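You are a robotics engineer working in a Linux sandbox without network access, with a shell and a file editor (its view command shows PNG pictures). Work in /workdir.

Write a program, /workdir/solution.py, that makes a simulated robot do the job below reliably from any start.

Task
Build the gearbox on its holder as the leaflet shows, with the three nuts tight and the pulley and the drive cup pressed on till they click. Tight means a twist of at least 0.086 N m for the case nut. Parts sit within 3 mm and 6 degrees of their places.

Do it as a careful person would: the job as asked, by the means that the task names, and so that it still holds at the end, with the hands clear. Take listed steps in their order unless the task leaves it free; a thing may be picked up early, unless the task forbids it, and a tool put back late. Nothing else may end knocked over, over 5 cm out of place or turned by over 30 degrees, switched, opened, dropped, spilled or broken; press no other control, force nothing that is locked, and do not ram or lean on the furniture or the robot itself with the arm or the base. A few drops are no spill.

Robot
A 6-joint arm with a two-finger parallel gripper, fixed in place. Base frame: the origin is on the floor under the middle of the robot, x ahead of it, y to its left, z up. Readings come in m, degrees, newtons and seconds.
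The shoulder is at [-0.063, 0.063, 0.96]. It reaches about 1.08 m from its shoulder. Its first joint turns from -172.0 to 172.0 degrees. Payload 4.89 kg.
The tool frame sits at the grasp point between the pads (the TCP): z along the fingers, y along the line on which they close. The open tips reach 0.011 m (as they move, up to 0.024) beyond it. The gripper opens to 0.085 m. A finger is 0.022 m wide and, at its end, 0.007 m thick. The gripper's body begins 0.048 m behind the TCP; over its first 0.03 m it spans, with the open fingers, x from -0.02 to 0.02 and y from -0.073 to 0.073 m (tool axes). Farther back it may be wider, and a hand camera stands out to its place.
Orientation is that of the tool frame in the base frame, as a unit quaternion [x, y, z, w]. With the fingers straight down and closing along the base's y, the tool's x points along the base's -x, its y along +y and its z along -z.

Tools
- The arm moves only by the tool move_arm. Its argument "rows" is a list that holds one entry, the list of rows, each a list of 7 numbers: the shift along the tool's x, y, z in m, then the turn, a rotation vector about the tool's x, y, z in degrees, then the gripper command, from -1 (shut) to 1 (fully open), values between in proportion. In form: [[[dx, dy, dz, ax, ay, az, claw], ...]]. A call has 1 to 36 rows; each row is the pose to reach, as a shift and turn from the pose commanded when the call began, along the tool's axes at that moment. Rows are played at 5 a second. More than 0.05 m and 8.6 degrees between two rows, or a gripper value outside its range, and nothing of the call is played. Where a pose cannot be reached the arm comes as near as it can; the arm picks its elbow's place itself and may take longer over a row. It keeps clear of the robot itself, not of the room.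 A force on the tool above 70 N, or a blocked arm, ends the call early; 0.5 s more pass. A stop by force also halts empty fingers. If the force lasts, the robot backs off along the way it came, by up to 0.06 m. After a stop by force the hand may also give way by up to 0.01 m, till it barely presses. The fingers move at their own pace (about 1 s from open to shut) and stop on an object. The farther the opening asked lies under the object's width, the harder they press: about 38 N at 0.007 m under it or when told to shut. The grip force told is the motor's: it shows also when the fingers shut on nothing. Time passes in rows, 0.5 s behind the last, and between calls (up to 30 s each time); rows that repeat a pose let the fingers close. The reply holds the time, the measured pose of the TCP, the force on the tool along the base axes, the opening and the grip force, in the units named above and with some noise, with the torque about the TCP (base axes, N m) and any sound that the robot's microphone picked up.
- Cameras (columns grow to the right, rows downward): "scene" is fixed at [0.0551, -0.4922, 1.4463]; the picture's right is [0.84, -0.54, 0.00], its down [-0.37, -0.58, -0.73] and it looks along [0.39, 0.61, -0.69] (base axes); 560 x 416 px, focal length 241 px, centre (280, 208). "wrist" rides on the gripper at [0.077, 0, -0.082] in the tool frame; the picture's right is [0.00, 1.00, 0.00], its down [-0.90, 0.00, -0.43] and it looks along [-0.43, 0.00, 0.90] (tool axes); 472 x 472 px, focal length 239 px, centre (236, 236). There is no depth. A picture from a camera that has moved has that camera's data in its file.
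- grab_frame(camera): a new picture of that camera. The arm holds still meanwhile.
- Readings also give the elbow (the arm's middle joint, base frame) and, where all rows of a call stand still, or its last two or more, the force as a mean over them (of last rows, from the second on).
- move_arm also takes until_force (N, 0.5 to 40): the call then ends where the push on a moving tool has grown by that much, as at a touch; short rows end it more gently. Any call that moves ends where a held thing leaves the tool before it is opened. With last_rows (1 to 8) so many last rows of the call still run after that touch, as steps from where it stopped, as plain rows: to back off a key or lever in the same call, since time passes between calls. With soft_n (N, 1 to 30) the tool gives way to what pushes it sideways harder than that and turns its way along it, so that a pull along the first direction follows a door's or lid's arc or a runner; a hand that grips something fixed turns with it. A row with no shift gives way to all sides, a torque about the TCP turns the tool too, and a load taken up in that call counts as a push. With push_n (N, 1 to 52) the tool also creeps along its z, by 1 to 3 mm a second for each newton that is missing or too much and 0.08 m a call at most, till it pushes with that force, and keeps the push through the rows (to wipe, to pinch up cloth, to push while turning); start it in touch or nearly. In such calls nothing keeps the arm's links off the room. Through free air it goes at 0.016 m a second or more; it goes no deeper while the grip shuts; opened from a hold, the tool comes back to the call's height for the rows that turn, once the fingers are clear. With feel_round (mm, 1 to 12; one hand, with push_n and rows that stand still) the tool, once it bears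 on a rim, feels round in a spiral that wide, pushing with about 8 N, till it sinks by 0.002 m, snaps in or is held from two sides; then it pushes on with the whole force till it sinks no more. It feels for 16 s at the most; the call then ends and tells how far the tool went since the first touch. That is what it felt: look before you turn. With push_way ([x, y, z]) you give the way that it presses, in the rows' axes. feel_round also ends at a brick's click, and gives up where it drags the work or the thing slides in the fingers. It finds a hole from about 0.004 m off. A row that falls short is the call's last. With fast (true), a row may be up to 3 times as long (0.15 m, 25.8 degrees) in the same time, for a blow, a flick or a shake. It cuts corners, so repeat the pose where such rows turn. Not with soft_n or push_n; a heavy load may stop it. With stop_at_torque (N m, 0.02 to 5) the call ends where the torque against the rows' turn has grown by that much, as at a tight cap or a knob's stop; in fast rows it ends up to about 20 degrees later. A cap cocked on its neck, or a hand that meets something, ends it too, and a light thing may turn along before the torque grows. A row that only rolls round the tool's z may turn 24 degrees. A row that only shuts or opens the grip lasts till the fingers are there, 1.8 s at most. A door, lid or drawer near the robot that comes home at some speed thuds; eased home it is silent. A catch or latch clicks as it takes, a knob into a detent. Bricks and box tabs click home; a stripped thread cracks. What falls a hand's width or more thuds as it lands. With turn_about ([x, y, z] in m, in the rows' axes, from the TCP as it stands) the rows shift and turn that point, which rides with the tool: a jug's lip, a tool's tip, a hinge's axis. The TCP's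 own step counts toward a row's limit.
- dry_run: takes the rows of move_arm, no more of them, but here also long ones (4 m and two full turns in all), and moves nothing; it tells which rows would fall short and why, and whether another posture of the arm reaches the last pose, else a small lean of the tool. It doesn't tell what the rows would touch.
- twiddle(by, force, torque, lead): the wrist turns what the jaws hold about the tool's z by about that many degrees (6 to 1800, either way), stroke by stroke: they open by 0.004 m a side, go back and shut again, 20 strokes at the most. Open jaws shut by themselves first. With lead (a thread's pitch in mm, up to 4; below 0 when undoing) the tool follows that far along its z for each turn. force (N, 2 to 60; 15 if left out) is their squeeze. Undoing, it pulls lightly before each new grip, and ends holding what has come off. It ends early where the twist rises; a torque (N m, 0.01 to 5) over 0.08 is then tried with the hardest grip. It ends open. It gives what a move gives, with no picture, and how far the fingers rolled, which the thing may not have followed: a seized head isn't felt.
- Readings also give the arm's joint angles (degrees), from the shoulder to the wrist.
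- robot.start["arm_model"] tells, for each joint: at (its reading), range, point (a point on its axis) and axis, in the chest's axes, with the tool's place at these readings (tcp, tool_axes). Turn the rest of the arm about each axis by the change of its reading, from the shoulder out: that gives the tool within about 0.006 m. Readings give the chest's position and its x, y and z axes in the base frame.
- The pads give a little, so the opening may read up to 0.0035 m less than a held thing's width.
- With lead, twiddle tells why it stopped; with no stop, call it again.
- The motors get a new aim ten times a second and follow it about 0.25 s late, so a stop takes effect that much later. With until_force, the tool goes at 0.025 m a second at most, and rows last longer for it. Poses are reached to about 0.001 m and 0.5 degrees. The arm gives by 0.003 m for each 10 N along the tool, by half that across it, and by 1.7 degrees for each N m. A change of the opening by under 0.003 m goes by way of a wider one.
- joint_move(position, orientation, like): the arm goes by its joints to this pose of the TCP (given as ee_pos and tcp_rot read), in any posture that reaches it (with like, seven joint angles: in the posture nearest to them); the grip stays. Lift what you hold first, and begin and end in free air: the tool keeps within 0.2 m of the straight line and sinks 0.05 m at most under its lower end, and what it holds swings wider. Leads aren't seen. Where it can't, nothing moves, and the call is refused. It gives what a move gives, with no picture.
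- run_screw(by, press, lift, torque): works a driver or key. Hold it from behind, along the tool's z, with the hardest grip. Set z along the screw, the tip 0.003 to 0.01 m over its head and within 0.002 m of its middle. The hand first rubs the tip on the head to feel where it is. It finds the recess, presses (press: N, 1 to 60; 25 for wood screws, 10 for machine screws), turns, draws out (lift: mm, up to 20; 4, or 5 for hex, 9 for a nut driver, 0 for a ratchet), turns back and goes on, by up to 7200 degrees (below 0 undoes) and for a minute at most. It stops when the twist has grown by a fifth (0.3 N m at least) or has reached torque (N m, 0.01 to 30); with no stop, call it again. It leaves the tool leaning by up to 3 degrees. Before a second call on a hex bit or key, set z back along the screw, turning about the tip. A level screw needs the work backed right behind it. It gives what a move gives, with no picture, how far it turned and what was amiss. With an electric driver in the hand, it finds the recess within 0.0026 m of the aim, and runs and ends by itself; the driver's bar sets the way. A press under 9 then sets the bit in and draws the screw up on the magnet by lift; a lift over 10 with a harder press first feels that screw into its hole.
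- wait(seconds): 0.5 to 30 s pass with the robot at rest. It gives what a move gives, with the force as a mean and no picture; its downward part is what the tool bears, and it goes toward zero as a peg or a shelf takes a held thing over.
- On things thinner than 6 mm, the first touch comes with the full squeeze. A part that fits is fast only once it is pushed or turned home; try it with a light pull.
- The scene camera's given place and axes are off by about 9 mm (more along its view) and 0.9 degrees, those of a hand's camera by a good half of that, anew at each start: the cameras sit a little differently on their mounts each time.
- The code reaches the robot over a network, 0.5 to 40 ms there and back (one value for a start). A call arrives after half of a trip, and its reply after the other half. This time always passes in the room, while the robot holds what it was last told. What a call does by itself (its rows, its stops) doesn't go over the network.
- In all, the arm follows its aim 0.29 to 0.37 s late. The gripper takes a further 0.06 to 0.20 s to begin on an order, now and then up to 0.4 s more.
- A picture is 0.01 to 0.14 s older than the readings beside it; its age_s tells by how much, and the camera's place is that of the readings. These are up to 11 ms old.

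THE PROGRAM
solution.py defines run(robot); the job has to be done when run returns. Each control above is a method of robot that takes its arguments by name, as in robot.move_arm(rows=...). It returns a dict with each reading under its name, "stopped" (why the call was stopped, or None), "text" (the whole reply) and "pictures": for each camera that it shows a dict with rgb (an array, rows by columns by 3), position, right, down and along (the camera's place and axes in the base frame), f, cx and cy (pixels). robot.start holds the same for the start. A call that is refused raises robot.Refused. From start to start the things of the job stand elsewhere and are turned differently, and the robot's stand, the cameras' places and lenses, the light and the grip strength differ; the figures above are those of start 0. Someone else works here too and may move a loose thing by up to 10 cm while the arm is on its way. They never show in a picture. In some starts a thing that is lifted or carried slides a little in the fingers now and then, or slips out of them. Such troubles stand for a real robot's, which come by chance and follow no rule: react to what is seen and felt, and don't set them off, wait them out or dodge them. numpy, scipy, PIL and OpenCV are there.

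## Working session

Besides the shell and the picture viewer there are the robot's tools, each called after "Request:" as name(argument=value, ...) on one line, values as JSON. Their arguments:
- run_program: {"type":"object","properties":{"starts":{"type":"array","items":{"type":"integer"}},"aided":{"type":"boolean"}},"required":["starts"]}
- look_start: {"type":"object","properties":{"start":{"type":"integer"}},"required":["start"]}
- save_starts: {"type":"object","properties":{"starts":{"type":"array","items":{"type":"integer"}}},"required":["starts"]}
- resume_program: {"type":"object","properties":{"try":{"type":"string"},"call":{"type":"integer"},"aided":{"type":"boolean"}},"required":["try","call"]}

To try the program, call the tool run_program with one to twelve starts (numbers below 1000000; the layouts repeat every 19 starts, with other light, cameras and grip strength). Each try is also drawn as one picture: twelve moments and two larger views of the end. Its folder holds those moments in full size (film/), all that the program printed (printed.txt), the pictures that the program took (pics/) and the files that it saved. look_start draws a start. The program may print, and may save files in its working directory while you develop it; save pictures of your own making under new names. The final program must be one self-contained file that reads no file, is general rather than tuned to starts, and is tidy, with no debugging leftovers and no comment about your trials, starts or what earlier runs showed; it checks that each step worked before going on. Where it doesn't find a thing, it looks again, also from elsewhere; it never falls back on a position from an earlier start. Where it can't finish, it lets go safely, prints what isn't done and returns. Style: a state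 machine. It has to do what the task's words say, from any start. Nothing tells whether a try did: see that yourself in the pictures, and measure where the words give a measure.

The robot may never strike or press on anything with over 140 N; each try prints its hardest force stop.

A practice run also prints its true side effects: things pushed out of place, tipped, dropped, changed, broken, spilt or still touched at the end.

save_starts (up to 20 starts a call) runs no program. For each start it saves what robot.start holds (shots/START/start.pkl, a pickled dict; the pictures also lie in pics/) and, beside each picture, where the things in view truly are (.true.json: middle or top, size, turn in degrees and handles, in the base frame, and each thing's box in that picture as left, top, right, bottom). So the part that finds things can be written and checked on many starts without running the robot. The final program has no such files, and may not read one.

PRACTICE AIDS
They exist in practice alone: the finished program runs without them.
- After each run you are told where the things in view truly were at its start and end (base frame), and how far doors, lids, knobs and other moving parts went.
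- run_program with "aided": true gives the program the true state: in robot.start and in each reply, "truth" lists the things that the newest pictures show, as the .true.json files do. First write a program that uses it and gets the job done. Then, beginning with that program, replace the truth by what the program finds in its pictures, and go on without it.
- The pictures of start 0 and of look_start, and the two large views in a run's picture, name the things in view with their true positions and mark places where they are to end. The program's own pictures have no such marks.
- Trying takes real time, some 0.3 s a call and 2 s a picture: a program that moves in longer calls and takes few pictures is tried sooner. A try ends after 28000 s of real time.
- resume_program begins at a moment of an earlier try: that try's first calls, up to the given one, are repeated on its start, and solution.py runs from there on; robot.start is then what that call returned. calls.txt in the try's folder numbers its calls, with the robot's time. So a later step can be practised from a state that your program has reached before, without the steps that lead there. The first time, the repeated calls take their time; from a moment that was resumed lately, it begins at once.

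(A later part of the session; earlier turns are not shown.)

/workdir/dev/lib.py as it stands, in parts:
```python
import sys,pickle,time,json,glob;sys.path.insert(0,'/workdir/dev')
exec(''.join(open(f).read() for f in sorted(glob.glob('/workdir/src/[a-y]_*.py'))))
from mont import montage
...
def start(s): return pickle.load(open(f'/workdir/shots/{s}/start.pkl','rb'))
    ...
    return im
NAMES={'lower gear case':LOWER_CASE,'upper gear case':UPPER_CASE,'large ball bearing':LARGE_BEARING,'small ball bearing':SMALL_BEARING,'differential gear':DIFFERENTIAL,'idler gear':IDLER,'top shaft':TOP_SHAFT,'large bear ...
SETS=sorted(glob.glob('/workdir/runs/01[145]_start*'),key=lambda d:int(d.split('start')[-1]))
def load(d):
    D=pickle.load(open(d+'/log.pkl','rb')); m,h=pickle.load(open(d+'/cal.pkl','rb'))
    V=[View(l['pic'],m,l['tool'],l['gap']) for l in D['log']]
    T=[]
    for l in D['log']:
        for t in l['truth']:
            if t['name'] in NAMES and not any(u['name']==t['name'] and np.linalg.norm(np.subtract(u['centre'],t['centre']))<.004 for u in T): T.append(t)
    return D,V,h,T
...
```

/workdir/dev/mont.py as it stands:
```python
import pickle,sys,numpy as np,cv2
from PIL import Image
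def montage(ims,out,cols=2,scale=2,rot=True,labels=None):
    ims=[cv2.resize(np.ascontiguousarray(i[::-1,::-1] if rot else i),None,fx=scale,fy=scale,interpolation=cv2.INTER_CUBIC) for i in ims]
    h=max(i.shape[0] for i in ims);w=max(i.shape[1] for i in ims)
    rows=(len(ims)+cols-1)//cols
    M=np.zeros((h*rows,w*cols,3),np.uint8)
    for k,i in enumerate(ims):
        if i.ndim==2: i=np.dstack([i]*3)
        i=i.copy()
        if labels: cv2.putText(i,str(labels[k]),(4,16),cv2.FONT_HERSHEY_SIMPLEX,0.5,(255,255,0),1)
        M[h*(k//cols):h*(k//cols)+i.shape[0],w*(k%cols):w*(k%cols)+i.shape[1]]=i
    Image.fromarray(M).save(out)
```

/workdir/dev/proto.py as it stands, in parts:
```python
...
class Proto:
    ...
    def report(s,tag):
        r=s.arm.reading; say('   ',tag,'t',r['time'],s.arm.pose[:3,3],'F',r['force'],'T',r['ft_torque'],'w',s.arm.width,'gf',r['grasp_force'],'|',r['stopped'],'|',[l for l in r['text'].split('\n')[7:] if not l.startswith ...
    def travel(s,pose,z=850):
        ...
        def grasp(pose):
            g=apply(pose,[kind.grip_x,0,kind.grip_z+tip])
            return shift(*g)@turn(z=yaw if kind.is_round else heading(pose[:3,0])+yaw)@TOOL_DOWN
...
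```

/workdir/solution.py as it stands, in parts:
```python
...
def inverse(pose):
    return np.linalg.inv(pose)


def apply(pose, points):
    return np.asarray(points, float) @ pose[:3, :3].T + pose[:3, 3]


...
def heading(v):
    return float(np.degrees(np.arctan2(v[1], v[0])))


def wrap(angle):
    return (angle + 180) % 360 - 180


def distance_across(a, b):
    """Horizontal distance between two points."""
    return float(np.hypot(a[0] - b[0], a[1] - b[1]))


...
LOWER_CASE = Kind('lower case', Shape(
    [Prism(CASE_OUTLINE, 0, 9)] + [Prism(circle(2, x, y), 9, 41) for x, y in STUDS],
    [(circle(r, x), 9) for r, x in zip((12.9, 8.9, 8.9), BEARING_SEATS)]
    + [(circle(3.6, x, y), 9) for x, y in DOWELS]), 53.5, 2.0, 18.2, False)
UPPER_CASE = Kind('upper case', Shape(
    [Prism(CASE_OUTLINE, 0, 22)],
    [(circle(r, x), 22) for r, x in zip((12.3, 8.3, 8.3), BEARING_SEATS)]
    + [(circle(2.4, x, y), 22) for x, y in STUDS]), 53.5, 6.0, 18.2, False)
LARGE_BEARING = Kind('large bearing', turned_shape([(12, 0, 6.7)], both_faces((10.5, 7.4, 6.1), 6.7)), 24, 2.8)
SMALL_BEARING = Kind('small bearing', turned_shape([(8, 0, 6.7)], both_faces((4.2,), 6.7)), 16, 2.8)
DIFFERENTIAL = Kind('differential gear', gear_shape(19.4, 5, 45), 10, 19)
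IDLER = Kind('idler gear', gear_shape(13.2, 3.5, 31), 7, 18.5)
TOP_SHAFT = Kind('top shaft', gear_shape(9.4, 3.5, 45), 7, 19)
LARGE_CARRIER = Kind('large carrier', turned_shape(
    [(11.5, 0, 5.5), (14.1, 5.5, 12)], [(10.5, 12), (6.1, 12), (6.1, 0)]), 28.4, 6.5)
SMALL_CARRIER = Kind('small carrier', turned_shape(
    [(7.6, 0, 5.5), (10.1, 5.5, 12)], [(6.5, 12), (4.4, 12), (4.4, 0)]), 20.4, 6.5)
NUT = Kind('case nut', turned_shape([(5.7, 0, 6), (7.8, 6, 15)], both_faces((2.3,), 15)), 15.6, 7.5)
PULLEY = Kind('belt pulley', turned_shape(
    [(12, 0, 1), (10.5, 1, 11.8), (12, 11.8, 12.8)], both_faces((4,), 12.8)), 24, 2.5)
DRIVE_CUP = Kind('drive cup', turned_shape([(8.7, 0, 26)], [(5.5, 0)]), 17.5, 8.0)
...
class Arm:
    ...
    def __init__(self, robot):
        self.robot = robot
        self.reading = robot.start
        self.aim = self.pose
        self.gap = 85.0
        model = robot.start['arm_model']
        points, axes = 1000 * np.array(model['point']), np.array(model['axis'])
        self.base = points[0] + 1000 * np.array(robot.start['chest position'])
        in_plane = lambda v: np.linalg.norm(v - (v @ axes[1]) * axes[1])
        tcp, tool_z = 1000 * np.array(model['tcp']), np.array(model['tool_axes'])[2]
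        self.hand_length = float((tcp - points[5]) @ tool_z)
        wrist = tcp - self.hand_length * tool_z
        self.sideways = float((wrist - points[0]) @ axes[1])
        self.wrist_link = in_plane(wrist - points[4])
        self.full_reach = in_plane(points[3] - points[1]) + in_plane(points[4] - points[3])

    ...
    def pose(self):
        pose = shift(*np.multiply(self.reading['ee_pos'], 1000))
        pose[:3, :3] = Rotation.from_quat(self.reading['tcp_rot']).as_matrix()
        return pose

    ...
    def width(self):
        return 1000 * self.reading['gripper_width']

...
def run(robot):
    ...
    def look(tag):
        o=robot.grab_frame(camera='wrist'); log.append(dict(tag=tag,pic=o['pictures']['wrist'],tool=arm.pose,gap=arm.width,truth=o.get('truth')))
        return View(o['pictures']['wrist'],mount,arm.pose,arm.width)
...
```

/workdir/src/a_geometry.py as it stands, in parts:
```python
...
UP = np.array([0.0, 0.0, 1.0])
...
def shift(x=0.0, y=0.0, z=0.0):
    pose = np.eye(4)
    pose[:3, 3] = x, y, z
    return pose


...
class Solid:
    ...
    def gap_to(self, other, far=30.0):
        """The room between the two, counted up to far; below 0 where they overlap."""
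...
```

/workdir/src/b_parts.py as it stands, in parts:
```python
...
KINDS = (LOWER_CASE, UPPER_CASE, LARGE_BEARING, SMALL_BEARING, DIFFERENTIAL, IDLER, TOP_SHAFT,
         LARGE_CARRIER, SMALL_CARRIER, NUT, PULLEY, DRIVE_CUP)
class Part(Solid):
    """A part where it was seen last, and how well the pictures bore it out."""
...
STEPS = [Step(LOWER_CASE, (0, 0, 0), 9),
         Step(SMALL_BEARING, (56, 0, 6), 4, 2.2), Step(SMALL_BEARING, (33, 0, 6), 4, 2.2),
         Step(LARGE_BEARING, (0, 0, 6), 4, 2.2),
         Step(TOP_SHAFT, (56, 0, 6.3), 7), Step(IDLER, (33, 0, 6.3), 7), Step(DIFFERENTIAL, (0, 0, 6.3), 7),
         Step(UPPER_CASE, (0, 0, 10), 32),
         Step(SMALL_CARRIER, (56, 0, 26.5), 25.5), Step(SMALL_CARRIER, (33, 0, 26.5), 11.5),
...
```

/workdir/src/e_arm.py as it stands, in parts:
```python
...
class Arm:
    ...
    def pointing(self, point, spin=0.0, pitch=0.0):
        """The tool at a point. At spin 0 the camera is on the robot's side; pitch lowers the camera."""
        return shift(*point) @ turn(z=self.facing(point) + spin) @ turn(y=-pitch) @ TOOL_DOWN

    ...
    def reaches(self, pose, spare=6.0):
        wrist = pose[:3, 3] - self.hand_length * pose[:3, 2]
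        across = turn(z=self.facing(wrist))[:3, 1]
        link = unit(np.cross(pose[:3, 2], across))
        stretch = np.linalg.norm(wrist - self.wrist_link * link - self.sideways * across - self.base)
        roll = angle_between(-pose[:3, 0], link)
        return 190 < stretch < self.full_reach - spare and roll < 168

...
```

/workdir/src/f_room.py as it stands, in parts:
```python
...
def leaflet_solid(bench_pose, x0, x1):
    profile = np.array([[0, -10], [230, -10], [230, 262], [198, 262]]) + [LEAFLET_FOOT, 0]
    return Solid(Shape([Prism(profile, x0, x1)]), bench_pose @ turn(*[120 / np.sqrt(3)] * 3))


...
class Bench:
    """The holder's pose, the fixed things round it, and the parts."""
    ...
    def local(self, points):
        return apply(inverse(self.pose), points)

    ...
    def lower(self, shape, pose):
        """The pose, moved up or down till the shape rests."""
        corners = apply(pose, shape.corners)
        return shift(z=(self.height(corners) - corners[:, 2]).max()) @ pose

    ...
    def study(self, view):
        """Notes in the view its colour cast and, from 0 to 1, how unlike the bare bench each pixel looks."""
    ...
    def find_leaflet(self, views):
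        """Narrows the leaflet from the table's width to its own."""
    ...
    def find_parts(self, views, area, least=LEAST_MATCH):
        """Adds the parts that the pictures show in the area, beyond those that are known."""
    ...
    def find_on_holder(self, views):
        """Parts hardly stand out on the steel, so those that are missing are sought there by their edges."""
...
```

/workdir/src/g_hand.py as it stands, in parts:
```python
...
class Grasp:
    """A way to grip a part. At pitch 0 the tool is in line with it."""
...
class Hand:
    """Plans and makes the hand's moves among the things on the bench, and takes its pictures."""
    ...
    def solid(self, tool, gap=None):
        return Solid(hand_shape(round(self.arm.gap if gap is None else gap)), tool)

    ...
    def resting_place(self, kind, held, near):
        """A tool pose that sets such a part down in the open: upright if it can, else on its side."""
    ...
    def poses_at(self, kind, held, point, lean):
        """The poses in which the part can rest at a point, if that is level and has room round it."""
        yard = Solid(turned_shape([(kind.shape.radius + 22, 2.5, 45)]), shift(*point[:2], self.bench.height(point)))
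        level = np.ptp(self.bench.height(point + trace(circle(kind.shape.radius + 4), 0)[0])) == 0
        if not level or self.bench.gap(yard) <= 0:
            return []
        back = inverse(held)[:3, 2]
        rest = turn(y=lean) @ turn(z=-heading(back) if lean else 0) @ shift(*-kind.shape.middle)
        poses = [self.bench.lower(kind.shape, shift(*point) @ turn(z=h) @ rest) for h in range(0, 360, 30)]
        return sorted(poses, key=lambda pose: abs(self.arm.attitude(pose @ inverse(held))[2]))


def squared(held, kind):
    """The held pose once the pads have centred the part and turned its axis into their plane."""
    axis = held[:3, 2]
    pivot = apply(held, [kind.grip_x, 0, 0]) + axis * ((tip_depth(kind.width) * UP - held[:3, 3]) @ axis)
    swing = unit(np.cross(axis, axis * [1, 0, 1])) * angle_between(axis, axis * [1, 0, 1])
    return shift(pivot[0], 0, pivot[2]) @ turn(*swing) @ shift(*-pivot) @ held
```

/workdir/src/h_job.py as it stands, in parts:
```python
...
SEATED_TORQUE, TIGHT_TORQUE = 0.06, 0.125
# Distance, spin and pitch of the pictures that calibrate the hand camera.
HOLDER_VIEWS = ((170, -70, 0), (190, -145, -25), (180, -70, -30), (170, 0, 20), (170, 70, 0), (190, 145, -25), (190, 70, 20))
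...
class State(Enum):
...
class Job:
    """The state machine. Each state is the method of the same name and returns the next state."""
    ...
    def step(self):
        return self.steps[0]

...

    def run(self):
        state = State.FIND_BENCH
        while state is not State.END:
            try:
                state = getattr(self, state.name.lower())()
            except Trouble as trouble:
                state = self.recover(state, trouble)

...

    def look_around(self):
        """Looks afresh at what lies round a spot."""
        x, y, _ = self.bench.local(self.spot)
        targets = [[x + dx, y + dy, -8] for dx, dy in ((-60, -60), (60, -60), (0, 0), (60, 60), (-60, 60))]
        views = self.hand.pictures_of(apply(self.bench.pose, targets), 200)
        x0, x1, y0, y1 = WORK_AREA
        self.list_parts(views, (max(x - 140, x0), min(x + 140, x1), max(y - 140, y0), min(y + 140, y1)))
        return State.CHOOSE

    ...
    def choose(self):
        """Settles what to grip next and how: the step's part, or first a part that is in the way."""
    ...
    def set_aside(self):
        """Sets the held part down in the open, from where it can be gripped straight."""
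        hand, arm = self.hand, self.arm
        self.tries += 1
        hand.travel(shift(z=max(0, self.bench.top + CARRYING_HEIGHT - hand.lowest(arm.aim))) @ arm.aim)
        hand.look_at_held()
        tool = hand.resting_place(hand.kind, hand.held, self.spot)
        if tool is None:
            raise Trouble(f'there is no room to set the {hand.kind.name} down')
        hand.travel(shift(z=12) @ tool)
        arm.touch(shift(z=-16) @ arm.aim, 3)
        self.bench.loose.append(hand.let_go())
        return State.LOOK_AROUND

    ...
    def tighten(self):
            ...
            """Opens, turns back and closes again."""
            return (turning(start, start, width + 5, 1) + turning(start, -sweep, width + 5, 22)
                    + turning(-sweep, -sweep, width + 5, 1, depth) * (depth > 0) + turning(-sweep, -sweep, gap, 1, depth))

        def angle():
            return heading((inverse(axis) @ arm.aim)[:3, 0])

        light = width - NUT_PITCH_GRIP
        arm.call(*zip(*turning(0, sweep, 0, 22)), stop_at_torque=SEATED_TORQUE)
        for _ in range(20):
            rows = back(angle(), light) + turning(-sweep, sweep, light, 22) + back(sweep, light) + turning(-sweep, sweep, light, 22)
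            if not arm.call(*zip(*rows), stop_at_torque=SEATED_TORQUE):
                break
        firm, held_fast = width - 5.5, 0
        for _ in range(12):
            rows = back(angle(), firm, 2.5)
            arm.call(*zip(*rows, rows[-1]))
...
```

View /workdir/start0/pics/000_scene.png

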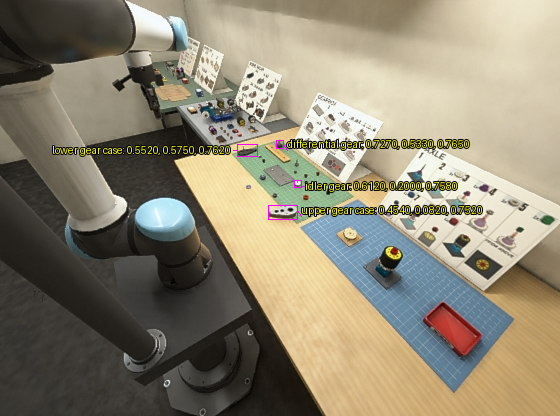

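```bash
cd /workdir; cat > dev/zlog.py <<'EOF'


# ================= dev logging (not part of the final program)
import pickle, time, traceback, base64, re
np.set_printoptions(suppress=True, precision=1, linewidth=200)
NAMES={'lower gear case':LOWER_CASE,'upper gear case':UPPER_CASE,'large ball bearing':LARGE_BEARING,'small ball bearing':SMALL_BEARING,'differential gear':DIFFERENTIAL,'idler gear':IDLER,'top shaft':TOP_SHAFT,'large bearing carrier':LARGE_CARRIER,'small bearing carrier':SMALL_CARRIER,'case nut':NUT,'belt pulley':PULLEY,'drive cup':DRIVE_CUP}
BYNAME={k.name:k for k in KINDS}
DEV=dict(n=0,pics=[],truth=[],snaps=[],calls=[],state='',job=None)
LOGF=open('dev.txt','w')
def dlog(*a):
    print(*a,file=LOGF,flush=True)
_print=print
def print(*a,**k):
    _print(*a,**k)
    if 'file' not in k: dlog('PRINT',*a)
class Spy:
    def __init__(s,robot): s.r=robot; s.start=robot.start; s.Refused=robot.Refused
    def __getattr__(s,name):
        f=getattr(s.r,name)
        def g(**k):
            DEV['n']+=1; o=f(**k)
            if o.get('truth'): DEV['truth']=o['truth']
            if name!='grab_frame':
                opts={a:b for a,b in k.items() if a!='rows'}
                heard=re.findall(r'heard[^\n]*',o.get('text',''))
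                DEV['calls'].append((DEV['n'],name,opts,len(k['rows'][0]) if 'rows' in k else 0,{a:o.get(a) for a in('time','ee_pos','tcp_rot','force','ft_torque','gripper_width','grasp_force','stopped','text')}))
                j=DEV['job']
                if (o.get('stopped') or heard or opts) and j and j.bench is not None and not('stop_at_torque' in opts and not o.get('stopped') and not heard):
                    p=apply(inverse(j.bench.case),np.multiply(o['ee_pos'],1000))
                    dlog(f"    #{DEV['n']} {opts} tcp {p} F {np.array(o['force'])} Tz {o['ft_torque'][2]} w {1000*o['gripper_width']:.1f} {str(o.get('stopped'))[:150]} {heard or ''}")
            return o
        return g
def true_of(kind,near):
    c=[t for t in DEV['truth'] if NAMES.get(t['name']) is kind]
    return min(c,key=lambda t:np.linalg.norm(np.multiply(t['centre'],1000)-near),default=None)
def err(kind,pose,frame=None):
    m=apply(pose,kind.shape.middle); t=true_of(kind,m)
    if not t: return 'no truth'
    e=m-np.multiply(t['centre'],1000)
    if frame is not None: e=e@frame[:3,:3]
    return f"err {e} tilt {t.get('tilt')}"+('' if kind.is_round else f" yaw {wrap(heading(pose[:3,0])-t['yaw']):.1f}")
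def pp(part): return (part.kind.name,part.pose,part.likeness)
def snapshot(job,state):
    h=job.hand; b=h.bench
    return dict(n=DEV['n'],state=state.name,mount=h.mount,lens=h.lens,aim=h.arm.aim,gap=h.arm.gap,kind=h.kind and h.kind.name,held=h.held,
        bench=b and dict(pose=b.pose,loose=[pp(p) for p in b.loose],fitted=[pp(p) for p in b.fitted],leaflet=(b.leaflet.shape.low[2],b.leaflet.shape.high[2])),
        steps=[STEPS.index(s) for s in job.steps],part=job.part and pp(job.part),grasp=job.grasp and (job.grasp.spin,job.grasp.pitch,job.grasp.play),
        plain={k:v for k,v in vars(job).items() if isinstance(v,(int,float,bool,np.ndarray,type(None))) and k not in('part','grasp')},
        hplain={k:v for k,v in vars(h).items() if isinstance(v,(int,float,bool,np.ndarray,type(None))) and k not in('kind','bench')})
def restore(job,s):
    h=job.hand; h.arm.aim,h.arm.gap=s['aim'],s['gap']; vars(h).update(s['hplain']); h.kind=BYNAME.get(s['kind'])
    mk=lambda p:Part(BYNAME[p[0]],p[1],p[2])
    if s['bench']:
        b=h.bench=Bench(s['bench']['pose']); b.loose=[mk(p) for p in s['bench']['loose']]; b.fitted=[mk(p) for p in s['bench']['fitted']]; b.leaflet=leaflet_solid(b.pose,*s['bench']['leaflet'])
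    job.steps=[STEPS[i] for i in s['steps']]; vars(job).update(s['plain'])
    if s['part']: job.part=next((p for p in h.bench.loose if np.allclose(p.pose,s['part'][1])),mk(s['part']))
    if s['grasp']: job.grasp=Grasp(*s['grasp'])
    DEV['n']=s['n']
_look=Hand.look
def look(self):
    o=self.robot.grab_frame(camera='wrist'); pic=dict(o['pictures']['wrist'])
    class R: grab_frame=staticmethod(lambda camera:o)
    r,self.robot=self.robot,R
    try: v=_look(self)
    finally: self.robot=r
    pic.pop('rgb'); DEV['pics'].append(dict(n=DEV['n'],state=DEV['state'],pic=pic,tool=self.arm.pose,gap=self.arm.width,truth=o.get('truth'),kind=self.kind and self.kind.name,held=self.held,k=len(DEV['pics'])))
    return v
Hand.look=look
def wrap_method(cls,name,after):
    f=getattr(cls,name)
    def g(self,*a,**k):
        r=f(self,*a,**k); after(self,r,*a); return r
    setattr(cls,name,g)
def dump():
    pickle.dump({k:DEV[k] for k in('pics','snaps','calls')}|dict(start={k:v for k,v in DEV['job'].robot.start.items() if k!='pictures'}),open('dev.pkl','wb'))
def wrap_state(st):
    name=st.name.lower(); f=getattr(Job,name)
    def g(self):
        DEV['state']=name; DEV['snaps'].append(snapshot(self,st)); t=time.process_time()
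        dlog(f"#{DEV['n']} t={self.arm.reading['time']:.0f} {st.name} {self.step if self.steps else ''} tries {self.tries}"+(f" [{self.part.kind.name} {self.bench.local(self.part.middle)} lean {self.part.lean:.0f} {self.grasp.spin}/{self.grasp.pitch}/{self.grasp.play} aside {self.aside}]" if name=='pick' else ''))
        try: r=f(self)
        finally:
            if time.process_time()-t>8: dlog(f'    cpu {time.process_time()-t:.0f}')
        if name in('survey','look_around'):
            dlog('    '+'; '.join(f"{p.kind.name} {self.bench.local(p.middle).round()} {p.lean:.0f} {p.likeness:.2f}" for p in self.bench.loose if name=='survey' or distance_across(p.middle,self.spot)<150))
        if STOP and STOP(self,st,r): return State.END
        return r
    setattr(Job,name,g)
for st in State:
    if st is not State.END: wrap_state(st)
wrap_method(Bench,'refit',lambda b,r,part,views:dlog(f"    refit moved {r.middle-part.middle} like {r.likeness:.2f} lean {r.lean:.1f} {err(r.kind,r.pose)}"))
wrap_method(Hand,'pick',lambda h,r,*a:dlog(f"    gripped w {h.arm.width:.1f}"))
wrap_method(Hand,'look_at_held',lambda h,r:h.kind and dlog(f"    held {apply(h.held,[h.kind.grip_x,0,0])} axis {100*h.held[:3,2]} w {h.arm.width:.1f} {err(h.kind,h.arm.pose@h.held,h.arm.pose)}"))
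def run(robot):
    if RESUME: robot.start.update(RESUME['start'])
    job=DEV['job']=Job(Spy(robot))
    try:
        if RESUME:
            restore(job,RESUME['snap']); job.run(State[RESUME['snap']['state']])
        else: job.run()
    except Exception:
        print(traceback.format_exc()[-1500:])
    finally:
        dlog('calls',DEV['n'],'time',job.arm.reading['time'],'cpu',time.process_time()); dump()
EOF
cat > dev/mk.py <<'EOF'
"""mk.py [--stop 'expr'] [--resume RUN CALL] [--final] [--extra file]"""
import sys,glob,pickle,base64
a=sys.argv[1:]
src=''.join(open(f).read() for f in sorted(glob.glob('/workdir/src/[a-y]_*.py')))
if '--final' not in a:
    src+='\nimport pickle,base64\nSTOP=RESUME=None\n'
    if '--stop' in a: src+=f"STOP=lambda job,state,nxt: {a[a.index('--stop')+1]}\n"
    if '--resume' in a:
        i=a.index('--resume'); D=pickle.load(open(f'/workdir/runs/{a[i+1]}/dev.pkl','rb'))
        snap=[s for s in D['snaps'] if s['n']==int(a[i+2])][0]
        R=dict(snap=snap,start={k:D['start'][k] for k in('arm_model','chest position')})
        src+=f"RESUME=pickle.loads(base64.b64decode({base64.b64encode(pickle.dumps(R))!r}))\n"; print('resume',snap['state'])
    src+=open('/workdir/dev/zlog.py').read()
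    if '--extra' in a: src+=open(a[a.index('--extra')+1]).read()
compile(src,'solution.py','exec'); open('/workdir/solution.py','w').write(src)
EOF
python - <<'EOF'
import re
p='/workdir/src/h_job.py'; s=open(p).read()
s=s.replace("""    def run(self):
        state = State.FIND_BENCH
        while""","""    def run(self, state=State.FIND_BENCH):
        while""")
open(p,'w').write(s)
EOF
cat > dev/t_plan.py <<'EOF'
exec(open('/workdir/dev/lib.py').read())
import os
for d in [SETS[int(i)] for i in sys.argv[1:]] or SETS:
    D=pickle.load(open(d+'/log.pkl','rb'))
    if not os.path.exists(d+'/found.pkl'):
        D,V,h,T=load(d); b=Bench(h)
        for v in V: b.study(v)
        b.find_leaflet(V); b.find_parts(V,WORK_AREA); b.find_on_holder(V)
        pickle.dump((h,[(p.kind.name,p.pose,p.likeness) for p in b.loose],(b.leaflet.shape.low[2],b.leaflet.shape.high[2])),open(d+'/found.pkl','wb'))
    h,L,lf=pickle.load(open(d+'/found.pkl','rb'))
    class R: start=D['start']
    job=Job(R); b=job.hand.bench=Bench(h); b.leaflet=leaflet_solid(h,*lf); K={k.name:k for k in KINDS}
    b.loose=[Part(K[n],p,l) for n,p,l in L]; out=[]; t=time.time(); n=0
    while job.steps and n<40:
        n+=1
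        try: st=job.choose()
        except Trouble as e: out.append(f'TROUBLE {e}'); b.loose.remove([p for p in b.loose if p.kind is job.step.kind][0]); job.steps.pop(0); continue
        if st is not State.PICK: out.append(f'{st} {job.step}'); job.steps.pop(0); continue
        p,g=job.part,job.grasp; b.loose.remove(p); held=squared(inverse(g.tool(p))@p.pose,p.kind)
        if job.aside:
            tool=job.hand.resting_place(p.kind,held,p.middle); q=Part(p.kind,tool@held); b.loose.append(q)
            out.append(f'aside {p.kind.name} {b.local(p.middle).round()} lean {p.lean:.0f} {g.spin}/{g.pitch} -> {b.local(q.middle).round()} lean {q.lean:.0f}')
        else:
            if g.play<14 or p.lean>5: out.append(f'{p.kind.name} lean {p.lean:.0f} play {g.play}')
            b.fitted.append(Part(p.kind,job.seat)); job.steps.pop(0)
    print(d.split('_')[-1],len(L),f'{time.time()-t:.0f}s',*['\n     '+o for o in out],flush=True)
EOF
(OMP_NUM_THREADS=1 timeout 570 python dev/t_plan.py 0 1 2 3 4 5 6 7 > /tmp/p0.txt 2>&1 &  OMP_NUM_THREADS=1 timeout 570 python dev/t_plan.py 9 10 11 13 15 16 18 > /tmp/p1.txt 2>&1; wait); cat /tmp/p0.txt /tmp/p1.txt
```

```text
start0 16 7s
start1 16 8s 
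     differential gear lean 28 play 14.0
start2 16 22s 
     differential gear lean 29 play 14.0 
     aside upper case [171.  86.   3.] lean 1 0/10 -> [ 140. -190.    1.] lean 0 
     aside case nut [270.  14.  -1.] lean 0 285/30 -> [260.   0.  -0.] lean 0 
     aside case nut [260.   0.  -0.] lean 0 285/30 -> [260.   0.  -0.] lean 0 
     aside case nut [260.   0.  -0.] lean 0 285/30 -> [260.   0.  -0.] lean 0 
     aside case nut [260.   0.  -0.] lean 0 285/30 -> [260.  -0.  -0.] lean 0 
     aside case nut [260.  -0.  -0.] lean 0 285/30 -> [260.   0.  -0.] lean 0 
     aside case nut [260.   0.  -0.] lean 0 285/30 -> [260.   0.  -0.] lean 0 
     aside case nut [260.   0.  -0.] lean 0 285/30 -> [260.   0.  -0.] lean 0 
     aside case nut [260.   0.  -0.] lean 0 285/30 -> [260.   0.  -0.] lean 0 
     aside case nut [260.   0.  -0.] lean 0 285/30 -> [260.   0.  -0.] lean 0 
     aside case nut [260.   0.  -0.] lean 0 285/30 -> [260.   0.  -0.] lean 0 
     aside case nut [260.   0.  -0.] lean 0 285/30 -> [260.   0.  -0.] lean 0 
     aside case nut [260.   0.  -0.] lean 0 285/30 -> [260.   0.  -0.] lean 0 
     aside case nut [260.   0.  -0.] lean 0 285/30 -> [260.   0.  -0.] lean 0 
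     aside case nut [260.   0.  -0.] lean 0 285/30 -> [260.   0.  -0.] lean 0 
     aside case nut [260.   0.  -0.] lean 0 285/30 -> [260.   0.  -0.] lean 0 
     aside case nut [260.   0.  -0.] lean 0 285/30 -> [260.   0.  -0.] lean 0 
     aside case nut [260.   0.  -0.] lean 0 285/30 -> [260.   0.  -0.] lean 0 
     aside case nut [260.   0.  -0.] lean 0 285/30 -> [260.   0.  -0.] lean 0 
     aside case nut [260.   0.  -0.] lean 0 285/30 -> [260.   0.  -0.] lean 0 
     aside case nut [260.   0.  -0.] lean 0 285/30 -> [260.   0.  -0.] lean 0 
     aside case nut [260.   0.  -0.] lean 0 285/30 -> [260.   0.  -0.] lean 0 
     aside case nut [260.   0.  -0.] lean 0 285/30 -> [260.   0.  -0.] lean 0 
     aside case nut [260.   0.  -0.] lean 0 285/30 -> [260.   0.  -0.] lean 0 
     aside case nut [260.   0.  -0.] lean 0 285/30 -> [260.   0.  -0.] lean 0 
     aside case nut [260.   0.  -0.] lean 0 285/30 -> [260.   0.  -0.] lean 0 
     aside case nut [260.   0.  -0.] lean 0 285/30 -> [260.   0.  -0.] lean 0
start3 16 11s 
     aside differential gear [-288.  160.   15.] lean 0 30/30 -> [-180.    0.   14.] lean 0 
     aside large carrier [-118.  154.   -2.] lean 0 15/10 -> [-20. 140.  -2.] lean 0 
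     aside case nut [-229.  171.   -1.] lean 0 30/20 -> [-140.    0.   -0.] lean 0
start4 16 9s
start5 16 10s 
     aside differential gear [-42. -39.  22.] lean 0 30/0 -> [ -20. -150.   12.] lean 0 
     aside small bearing [-35. -32.   3.] lean 0 15/0 -> [-100.  -70.   -5.] lean 0 
     aside top shaft [28. -3. 22.] lean 0 15/0 -> [140. 140.  14.] lean 0
start6 16 8s
start7 16 7s 
     aside upper case [279.  89.   3.] lean 1 0/30 -> [ 180. -190.    1.] lean 0
start9 16 9s 
     aside small bearing [-262.  152.   -5.] lean 0 30/20 -> [-180.    0.   -5.] lean 0 
     differential gear lean 29 play 14.0 
     aside case nut [-192.  163.   -1.] lean 0 30/10 -> [-140.    0.   -0.] lean 0
start10 16 10s 
     aside differential gear [-276.  149.   15.] lean 0 30/30 -> [-180.  -70.   14.] lean 0 
     aside case nut [-194.  164.   -1.] lean 0 30/10 -> [-140.    0.   -0.] lean 0
start11 16 19s 
     aside differential gear [ 44. -10.  23.] lean 0 285/0 -> [  60. -150.   12.] lean 0 
     aside small carrier [162. 164.  -2.] lean 0 285/10 -> [140. 140.  -2.] lean 0 
     aside case nut [236. 136.  -1.] lean 0 285/10 -> [220. 140.  -0.] lean 0 
     aside case nut [220. 140.  -0.] lean 0 285/10 -> [220. 140.  -0.] lean 0 
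     aside case nut [220. 140.  -0.] lean 0 285/10 -> [220. 140.  -0.] lean 0 
     aside case nut [220. 140.  -0.] lean 0 285/10 -> [220. 140.  -0.] lean 0 
     aside case nut [220. 140.  -0.] lean 0 285/10 -> [220. 140.  -0.] lean 0 
     aside case nut [220. 140.  -0.] lean 0 285/10 -> [220. 140.  -0.] lean 0 
     aside case nut [220. 140.  -0.] lean 0 285/10 -> [220. 140.  -0.] lean 0 
     aside case nut [220. 140.  -0.] lean 0 285/10 -> [220. 140.  -0.] lean 0 
     aside case nut [220. 140.  -0.] lean 0 285/10 -> [220. 140.  -0.] lean 0 
     aside case nut [220. 140.  -0.] lean 0 285/10 -> [220. 140.  -0.] lean 0 
     aside case nut [220. 140.  -0.] lean 0 285/10 -> [220. 140.  -0.] lean 0 
     aside case nut [220. 140.  -0.] lean 0 285/10 -> [220. 140.  -0.] lean 0 
     aside case nut [220. 140.  -0.] lean 0 285/10 -> [220. 140.  -0.] lean 0 
     aside case nut [220. 140.  -0.] lean 0 285/10 -> [220. 140.  -0.] lean 0 
     aside case nut [220. 140.  -0.] lean 0 285/10 -> [220. 140.  -0.] lean 0 
     aside case nut [220. 140.  -0.] lean 0 285/10 -> [220. 140.  -0.] lean 0 
     aside case nut [220. 140.  -0.] lean 0 285/10 -> [220. 140.  -0.] lean 0 
     aside case nut [220. 140.  -0.] lean 0 285/10 -> [220. 140.  -0.] lean 0 
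     aside case nut [220. 140.  -0.] lean 0 285/10 -> [220. 140.  -0.] lean 0 
     aside case nut [220. 140.  -0.] lean 0 285/10 -> [220. 140.  -0.] lean 0 
     aside case nut [220. 140.  -0.] lean 0 285/10 -> [220. 140.  -0.] lean 0 
     aside case nut [220. 140.  -0.] lean 0 285/10 -> [220. 140.  -0.] lean 0 
     aside case nut [220. 140.  -0.] lean 0 285/10 -> [220. 140.  -0.] lean 0 
     aside case nut [220. 140.  -0.] lean 0 285/10 -> [220. 140.  -0.] lean 0 
     aside case nut [220. 140.  -0.] lean 0 285/10 -> [220. 140.  -0.] lean 0
start13 16 12s 
     aside large bearing [-157.  159.   -5.] lean 0 30/10 -> [-20. 140.  -5.] lean 0 
     aside differential gear [-232.  145.   15.] lean 29 15/45 -> [-140.    0.   14.] lean 0
start15 16 6s
start16 16 9s 
     differential gear lean 30 play 14.0
start18 16 9s 
     aside idler gear [34.  6. 16.] lean 0 45/0 -> [100. -70.   8.] lean 0 
     aside differential gear [-284.  119.   15.] lean 29 0/20 -> [-220.    0.   14.] lean 0
```

```bash
cd /workdir; python - <<'EOF'
p='/workdir/src/g_hand.py'; s=open(p).read()
s=s.replace("""        if not level or self.bench.gap(yard) <= 0:
            return []
""","""        above = self.arm.pointing(point + 100 * UP)
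        if not level or self.bench.gap(yard) <= 0 or not self.arm.reaches(above, 20) \\
                or self.bench.leaflet.gap_to(self.solid(shift(z=-70) @ above, 85)) < 10:
            return []
""")
open(p,'w').write(s)
EOF
(OMP_NUM_THREADS=1 timeout 570 python dev/t_plan.py 2 3 5 7 9 8 12 14 > /tmp/p0.txt 2>&1 &  OMP_NUM_THREADS=1 timeout 570 python dev/t_plan.py 10 11 13 18 17 > /tmp/p1.txt 2>&1; wait); cat /tmp/p0.txt /tmp/p1.txt | cut -c1-150 | uniq | head -60; python dev/mk.py --stop "len(job.steps)<=12"
```

```text
start2 16 9s 
     differential gear lean 29 play 14.0 
     aside upper case [171.  86.   3.] lean 1 0/10 -> [ 140. -190.    1.] lean 0 
     aside case nut [270.  14.  -1.] lean 0 285/30 -> [140.   0.  -0.] lean 0 
     aside belt pulley [208. -92.  -2.] lean 0 270/10 -> [140. -70.  -2.] lean 0
start3 16 9s 
     aside differential gear [-288.  160.   15.] lean 0 30/30 -> [-180.    0.   14.] lean 0 
     aside large carrier [-118.  154.   -2.] lean 0 15/10 -> [-20. 140.  -2.] lean 0 
     aside case nut [-229.  171.   -1.] lean 0 30/20 -> [-140.    0.   -0.] lean 0
start5 16 8s 
     aside differential gear [-42. -39.  22.] lean 0 30/0 -> [ -20. -150.   12.] lean 0 
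     aside small bearing [-35. -32.   3.] lean 0 15/0 -> [-100.  -70.   -5.] lean 0 
     aside top shaft [28. -3. 22.] lean 0 15/0 -> [140. 140.  14.] lean 0
start7 16 7s 
     aside upper case [279.  89.   3.] lean 1 0/30 -> [ 180. -190.    1.] lean 0
start9 16 8s 
     aside small bearing [-262.  152.   -5.] lean 0 30/20 -> [-180.    0.   -5.] lean 0 
     differential gear lean 29 play 14.0 
     aside case nut [-192.  163.   -1.] lean 0 30/10 -> [-140.    0.   -0.] lean 0
start8 16 8s
start12 16 5s
start14 16 7s 
     aside small carrier [135. 151.  -2.] lean 0 285/10 -> [ 20. 140.  -2.] lean 0
start10 16 10s 
     aside differential gear [-276.  149.   15.] lean 0 30/30 -> [-180.  -70.   14.] lean 0 
     aside case nut [-194.  164.   -1.] lean 0 30/10 -> [-140.    0.   -0.] lean 0
start11 16 10s 
     aside differential gear [ 44. -10.  23.] lean 0 285/0 -> [  60. -150.   12.] lean 0 
     aside small carrier [162. 164.  -2.] lean 0 285/10 -> [140. 140.  -2.] lean 0 
     aside case nut [236. 136.  -1.] lean 0 285/10 -> [180.  70.  -0.] lean 0
start13 16 9s 
     aside large bearing [-157.  159.   -5.] lean 0 30/10 -> [-20. 140.  -5.] lean 0 
     aside differential gear [-232.  145.   15.] lean 29 15/45 -> [-140.    0.   14.] lean 0
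start18 16 8s 
     aside idler gear [34.  6. 16.] lean 0 45/0 -> [100. -70.   8.] lean 0 
     aside differential gear [-284.  119.   15.] lean 29 0/20 -> [-220.    0.   14.] lean 0
start17 16 6s 
     aside belt pulley [-174.  181.   -2.] lean 0 0/20 -> [-20. 140.  -2.] lean 0
```

Request:
run_program(starts=[0,3], aided=true)

```text
start 0: the program ran to its end; ended at 272 s after 148 calls; force stops 0; side effects: none; picture: runs/016_start0/film.png
truly, at the start (base frame, m): lower gear case middle [0.552, 0.575, 0.762], turned -7.0 degrees; upper gear case middle [0.454, 0.082, 0.752], turned 157.0 degrees; differential gear middle [0.727, 0.533, 0.765], turned 99.0 degrees; large bearing carrier middle [0.504, 0.327, 0.748], turned -11.0 degrees; small ball bearing middle [0.587, 0.498, 0.745], turned -140.0 degrees; idler gear middle [0.612, 0.2, 0.758], turned -97.0 degrees; small bearing carrier middle [0.585, 0.032, 0.748], turned -143.0 degrees; small ball bearing middle [0.665, 0.289, 0.745], turned -96.0 degrees; top shaft middle [0.701, 0.329, 0.765], turned 70.0 degrees; small bearing carrier middle [0.485, 0.188, 0.748], turned -20.0 degrees; case nut middle [0.58, 0.447, 0.75], turned 145.0 degrees; case nut middle [0.745, 0.216, 0.75], turned 55.0 degrees; belt pulley middle [0.592, 0.109, 0.748], turned 20.0 degrees
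truly, at the end (base frame, m): lower gear case middle [0.583, 0.304, 0.77], turned -90.0 degrees; upper gear case middle [0.454, 0.082, 0.752], turned 157.0 degrees; large ball bearing middle [0.583, 0.336, 0.759], turned 171.0 degrees; large bearing carrier middle [0.504, 0.327, 0.748], turned -11.0 degrees; small ball bearing middle [0.583, 0.28, 0.759], turned -79.0 degrees; idler gear middle [0.612, 0.2, 0.758], turned -97.0 degrees; small ball bearing middle [0.583, 0.303, 0.759], turned -20.0 degrees; top shaft middle [0.701, 0.329, 0.765], turned 70.0 degrees; case nut middle [0.58, 0.447, 0.75], turned 145.0 degrees; leaflet middle [0.896, 0.303, 0.873], turned -90.0 degrees; pod plate middle [0.482, 0.77, 0.755], turned -90.0 degrees

start 3: the program ran to its end; ended at 311 s after 176 calls; force stops 0; side effects: none; picture: runs/016_start3/film.png
truly, at the start (base frame, m): lower gear case middle [0.604, 0.583, 0.762], turned 47.0 degrees; upper gear case middle [0.723, 0.235, 0.753], turned 75.0 degrees; large ball bearing middle [0.625, 0.243, 0.745], turned -41.0 degrees; differential gear middle [0.842, 0.647, 0.765], turned 76.0 degrees; large bearing carrier middle [0.836, 0.478, 0.748], turned 158.0 degrees; small ball bearing middle [0.608, 0.385, 0.745], turned -146.0 degrees; idler gear middle [0.831, 0.274, 0.758], turned 139.0 degrees; small bearing carrier middle [0.771, 0.335, 0.748], turned -114.0 degrees; small ball bearing middle [0.7, 0.549, 0.745], turned 161.0 degrees; top shaft middle [0.782, 0.387, 0.765], turned -80.0 degrees; small bearing carrier middle [0.785, 0.116, 0.748], turned 53.0 degrees; case nut middle [0.507, 0.403, 0.748], turned 119.0 degrees; case nut middle [0.854, 0.589, 0.75], turned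 15.0 degrees; case nut middle [0.632, 0.194, 0.75], turned 162.0 degrees; belt pulley middle [0.541, 0.346, 0.746], turned -14.0 degrees; drive cup middle [0.807, 0.211, 0.755], turned -139.0 degrees
truly, at the end (base frame, m): lower gear case middle [0.683, 0.354, 0.77], turned -90.0 degrees; upper gear case middle [0.723, 0.235, 0.753], turned 75.0 degrees; large ball bearing middle [0.683, 0.386, 0.759], turned 11.0 degrees; differential gear middle [0.842, 0.647, 0.765], turned 76.0 degrees; large bearing carrier middle [0.836, 0.478, 0.748], turned 158.0 degrees; small ball bearing middle [0.683, 0.33, 0.759], turned -74.0 degrees; idler gear middle [0.831, 0.274, 0.758], turned 139.0 degrees; small bearing carrier middle [0.771, 0.335, 0.748], turned -114.0 degrees; small ball bearing middle [0.683, 0.353, 0.759], turned -141.0 degrees; top shaft middle [0.782, 0.387, 0.765], turned -80.0 degrees; case nut middle [0.507, 0.403, 0.748], turned 119.0 degrees; case nut middle [0.854, 0.589, 0.75], turned 15.0 degrees; belt pulley middle [0.541, 0.346, 0.746], turned -14.0 degrees; drive cup middle [0.807, 0.211, 0.755], turned -139.0 degrees; leaflet middle [1.0, 0.317, 0.873], turned -89.0 degrees; thumb nut middle [0.641, 0.806, 0.75], turned -90.0 degrees
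```

```bash
cd /workdir; cat runs/016_start0/dev.txt | cut -c1-260; ls runs/016_start0 runs/016_start0/pics | head -30; du -sh runs/016_start0
```

```text
#0 t=0 FIND_BENCH lower case at 0, 0 mm tries 0
#16 t=36 SURVEY lower case at 0, 0 mm tries 0
    cpu 50
    upper case [ 228. -128.    2.] 3 1.16; large bearing [   2. -164.   -7.] 0 0.96; small carrier [121. -98.  -2.] 0 1.09; large carrier [-17. -79.  -2.] 0 1.15; lower case [-266.  -31.   12.] 0 0.95; case nut [-137.   -3.   -1.] 0 1.10; small carrier [278.  
#52 t=91 CHOOSE lower case at 0, 0 mm tries 0
#52 t=91 PICK lower case at 0, 0 mm tries 0 [lower case [-266.1  -31.2   12.3] lean 0 0/0/14.0 aside False]
    refit moved [ 0.5 -0.6 -0.1] like 0.99 lean 1.2 err [-0.4  0.4  0.4] tilt 0 yaw -0.1
    refit moved [-0.1 -0.  -0.3] like 1.00 lean 1.3 err [-0.5  0.3  0.1] tilt 0 yaw -0.1
    #59 {'until_force': 6} tcp [-240.9  -45.1   13.2] F [ 0.1 -0.3  0.3] Tz 0.01 w 66.8 None 
    gripped w 53.6
#61 t=139 INSERT lower case at 0, 0 mm tries 0
    held [-0.5  0.3 21.9] axis [   0.2    0.1 -100. ] w 53.6 err [0.1 0.  0.7] tilt 1 yaw 0.1
    #73 {'until_force': 5} tcp [17.6  0.3 22.1] F [-0.2 -0.7 -0.1] Tz 0.0 w 53.6 stopped in row 9: the force on the tool changed by as much as was asked; the commanded pose now lies on the row's line, as far along as the tool got 
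#76 t=161 CHECK lower case at 0, 0 mm tries 0
#79 t=164 CHOOSE small bearing at 56, 0 mm tries 0
#79 t=164 PICK small bearing at 56, 0 mm tries 0 [small bearing [-188.4    4.2   -4.7] lean 0 30/0/14.0 aside False]
    refit moved [-0.1  0.1  0. ] like 1.14 lean 0.0 err [-0.4  0.4  0.5] tilt 0
    refit moved [0. 0. 0.] like 1.05 lean 0.0 err [-0.4  0.4  0.5] tilt 0
    #86 {'until_force': 6} tcp [-161.8    4.5   18.3] F [-0.9  0.4  0.1] Tz -0.02 w 29.3 None 
    gripped w 15.7
#89 t=182 INSERT small bearing at 56, 0 mm tries 0
    held [-0.7  0.1 26.6] axis [   0.3    0.  -100. ] w 15.7 err [-0.5  0.1 -0. ] tilt 2
    #96 {'until_force': 5} tcp [56.4  0.  33.8] F [-0.1  0.6  0. ] Tz 0.01 w 15.7 stopped in row 7: the force on the tool changed by as much as was asked; the commanded pose now lies on the row's line, as far along as the tool got 
#99 t=198 CHECK small bearing at 56, 0 mm tries 0
#102 t=200 CHOOSE small bearing at 33, 0 mm tries 0
#102 t=200 PICK small bearing at 33, 0 mm tries 0 [small bearing [20.9 81.6 -4.6] lean 0 15/0/14.0 aside False]
    refit moved [ 0.3 -0.1  0. ] like 1.28 lean 0.0 err [-0.1  0.1  0.5] tilt 0
    refit moved [-0.1  0.  -0. ] like 1.12 lean 0.0 err [-0.1  0.1  0.5] tilt 0
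    #109 {'until_force': 6} tcp [47.5 82.  18.7] F [ 0.3  0.  -0.7] Tz -0.01 w 29.6 None 
    gripped w 15.8
#111 t=217 INSERT small bearing at 33, 0 mm tries 0
    held [-0.1  0.1 26.7] axis [   0.5    0.  -100. ] w 15.8 err [0.1 0.5 0.5] tilt 1
    #123 {'until_force': 5} tcp [32.8  0.2 34.1] F [ 0.2  0.7 -0.3] Tz 0.0 w 15.8 stopped in row 7: the force on the tool changed by as much as was asked; the commanded pose now lies on the row's line, as far along as the tool got 
#126 t=237 CHECK small bearing at 33, 0 mm tries 0
#129 t=240 CHOOSE large bearing at 0, 0 mm tries 0
#129 t=240 PICK large bearing at 0, 0 mm tries 0 [large bearing [   2.4 -163.8   -6.7] lean 0 30/0/14.0 aside False]
    refit moved [ 0.2 -0.3 -0. ] like 1.13 lean 0.0 err [ 0.3 -0.1  0.5] tilt 0
    refit moved [-0.  0. -0.] like 1.04 lean 0.0 err [ 0.2 -0.1  0.5] tilt 0
    #136 {'until_force': 6} tcp [  29.1 -163.3   16.6] F [ 0.3 -0.4 -0.1] Tz -0.02 w 38.4 None 
    gripped w 23.7
#138 t=256 INSERT large bearing at 0, 0 mm tries 0
    held [ 0.3  0.2 26.6] axis [   0.    0. -100.] w 23.7 err [-0.2  0.5  0.1] tilt 0
    #142 {'until_force': 5} tcp [-0.8  0.4 33.8] F [-0.9  0.3  1. ] Tz -0.03 w 23.7 stopped in row 7: the force on the tool changed by as much as was asked; the commanded pose now lies on the row's line, as far along as the tool got 
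#145 t=270 CHECK large bearing at 0, 0 mm tries 0
calls 148 time 272.2 cpu 62.756570709
runs/016_start0:
calls.txt
dev.pkl
dev.txt
film
film.png
pics
printed.txt
solution.py

runs/016_start0/pics:
000_scene.json
000_scene.png
000_wrist.json
000_wrist.png
003_wrist.json
003_wrist.png
006_wrist.json
006_wrist.png
008_wrist.json
008_wrist.png
011_wrist.json
011_wrist.png
013_wrist.json
013_wrist.png
016_wrist.json
016_wrist.png
018_wrist.json
018_wrist.png
021_wrist.json
19M	runs/016_start0
```

```bash
cd /workdir; df -h . | tail -1; python dev/mk.py; head -20 runs/016_start0/calls.txt
```

```text
/dev/vda        252G  2.2G   79G   3% /
1 7.5 s move_arm
2 7.5 s grab_frame
3 12.6 s move_arm
4 12.6 s grab_frame
5 16.5 s move_arm
6 16.5 s grab_frame
7 20.3 s move_arm
8 20.3 s grab_frame
9 24.2 s move_arm
10 24.2 s grab_frame
11 27.8 s move_arm
12 27.8 s grab_frame
13 31.7 s move_arm
14 31.7 s grab_frame
15 35.8 s move_arm
16 35.8 s grab_frame
17 40.3 s move_arm
18 40.3 s grab_frame
19 43.1 s move_arm
20 43.1 s grab_frame
```

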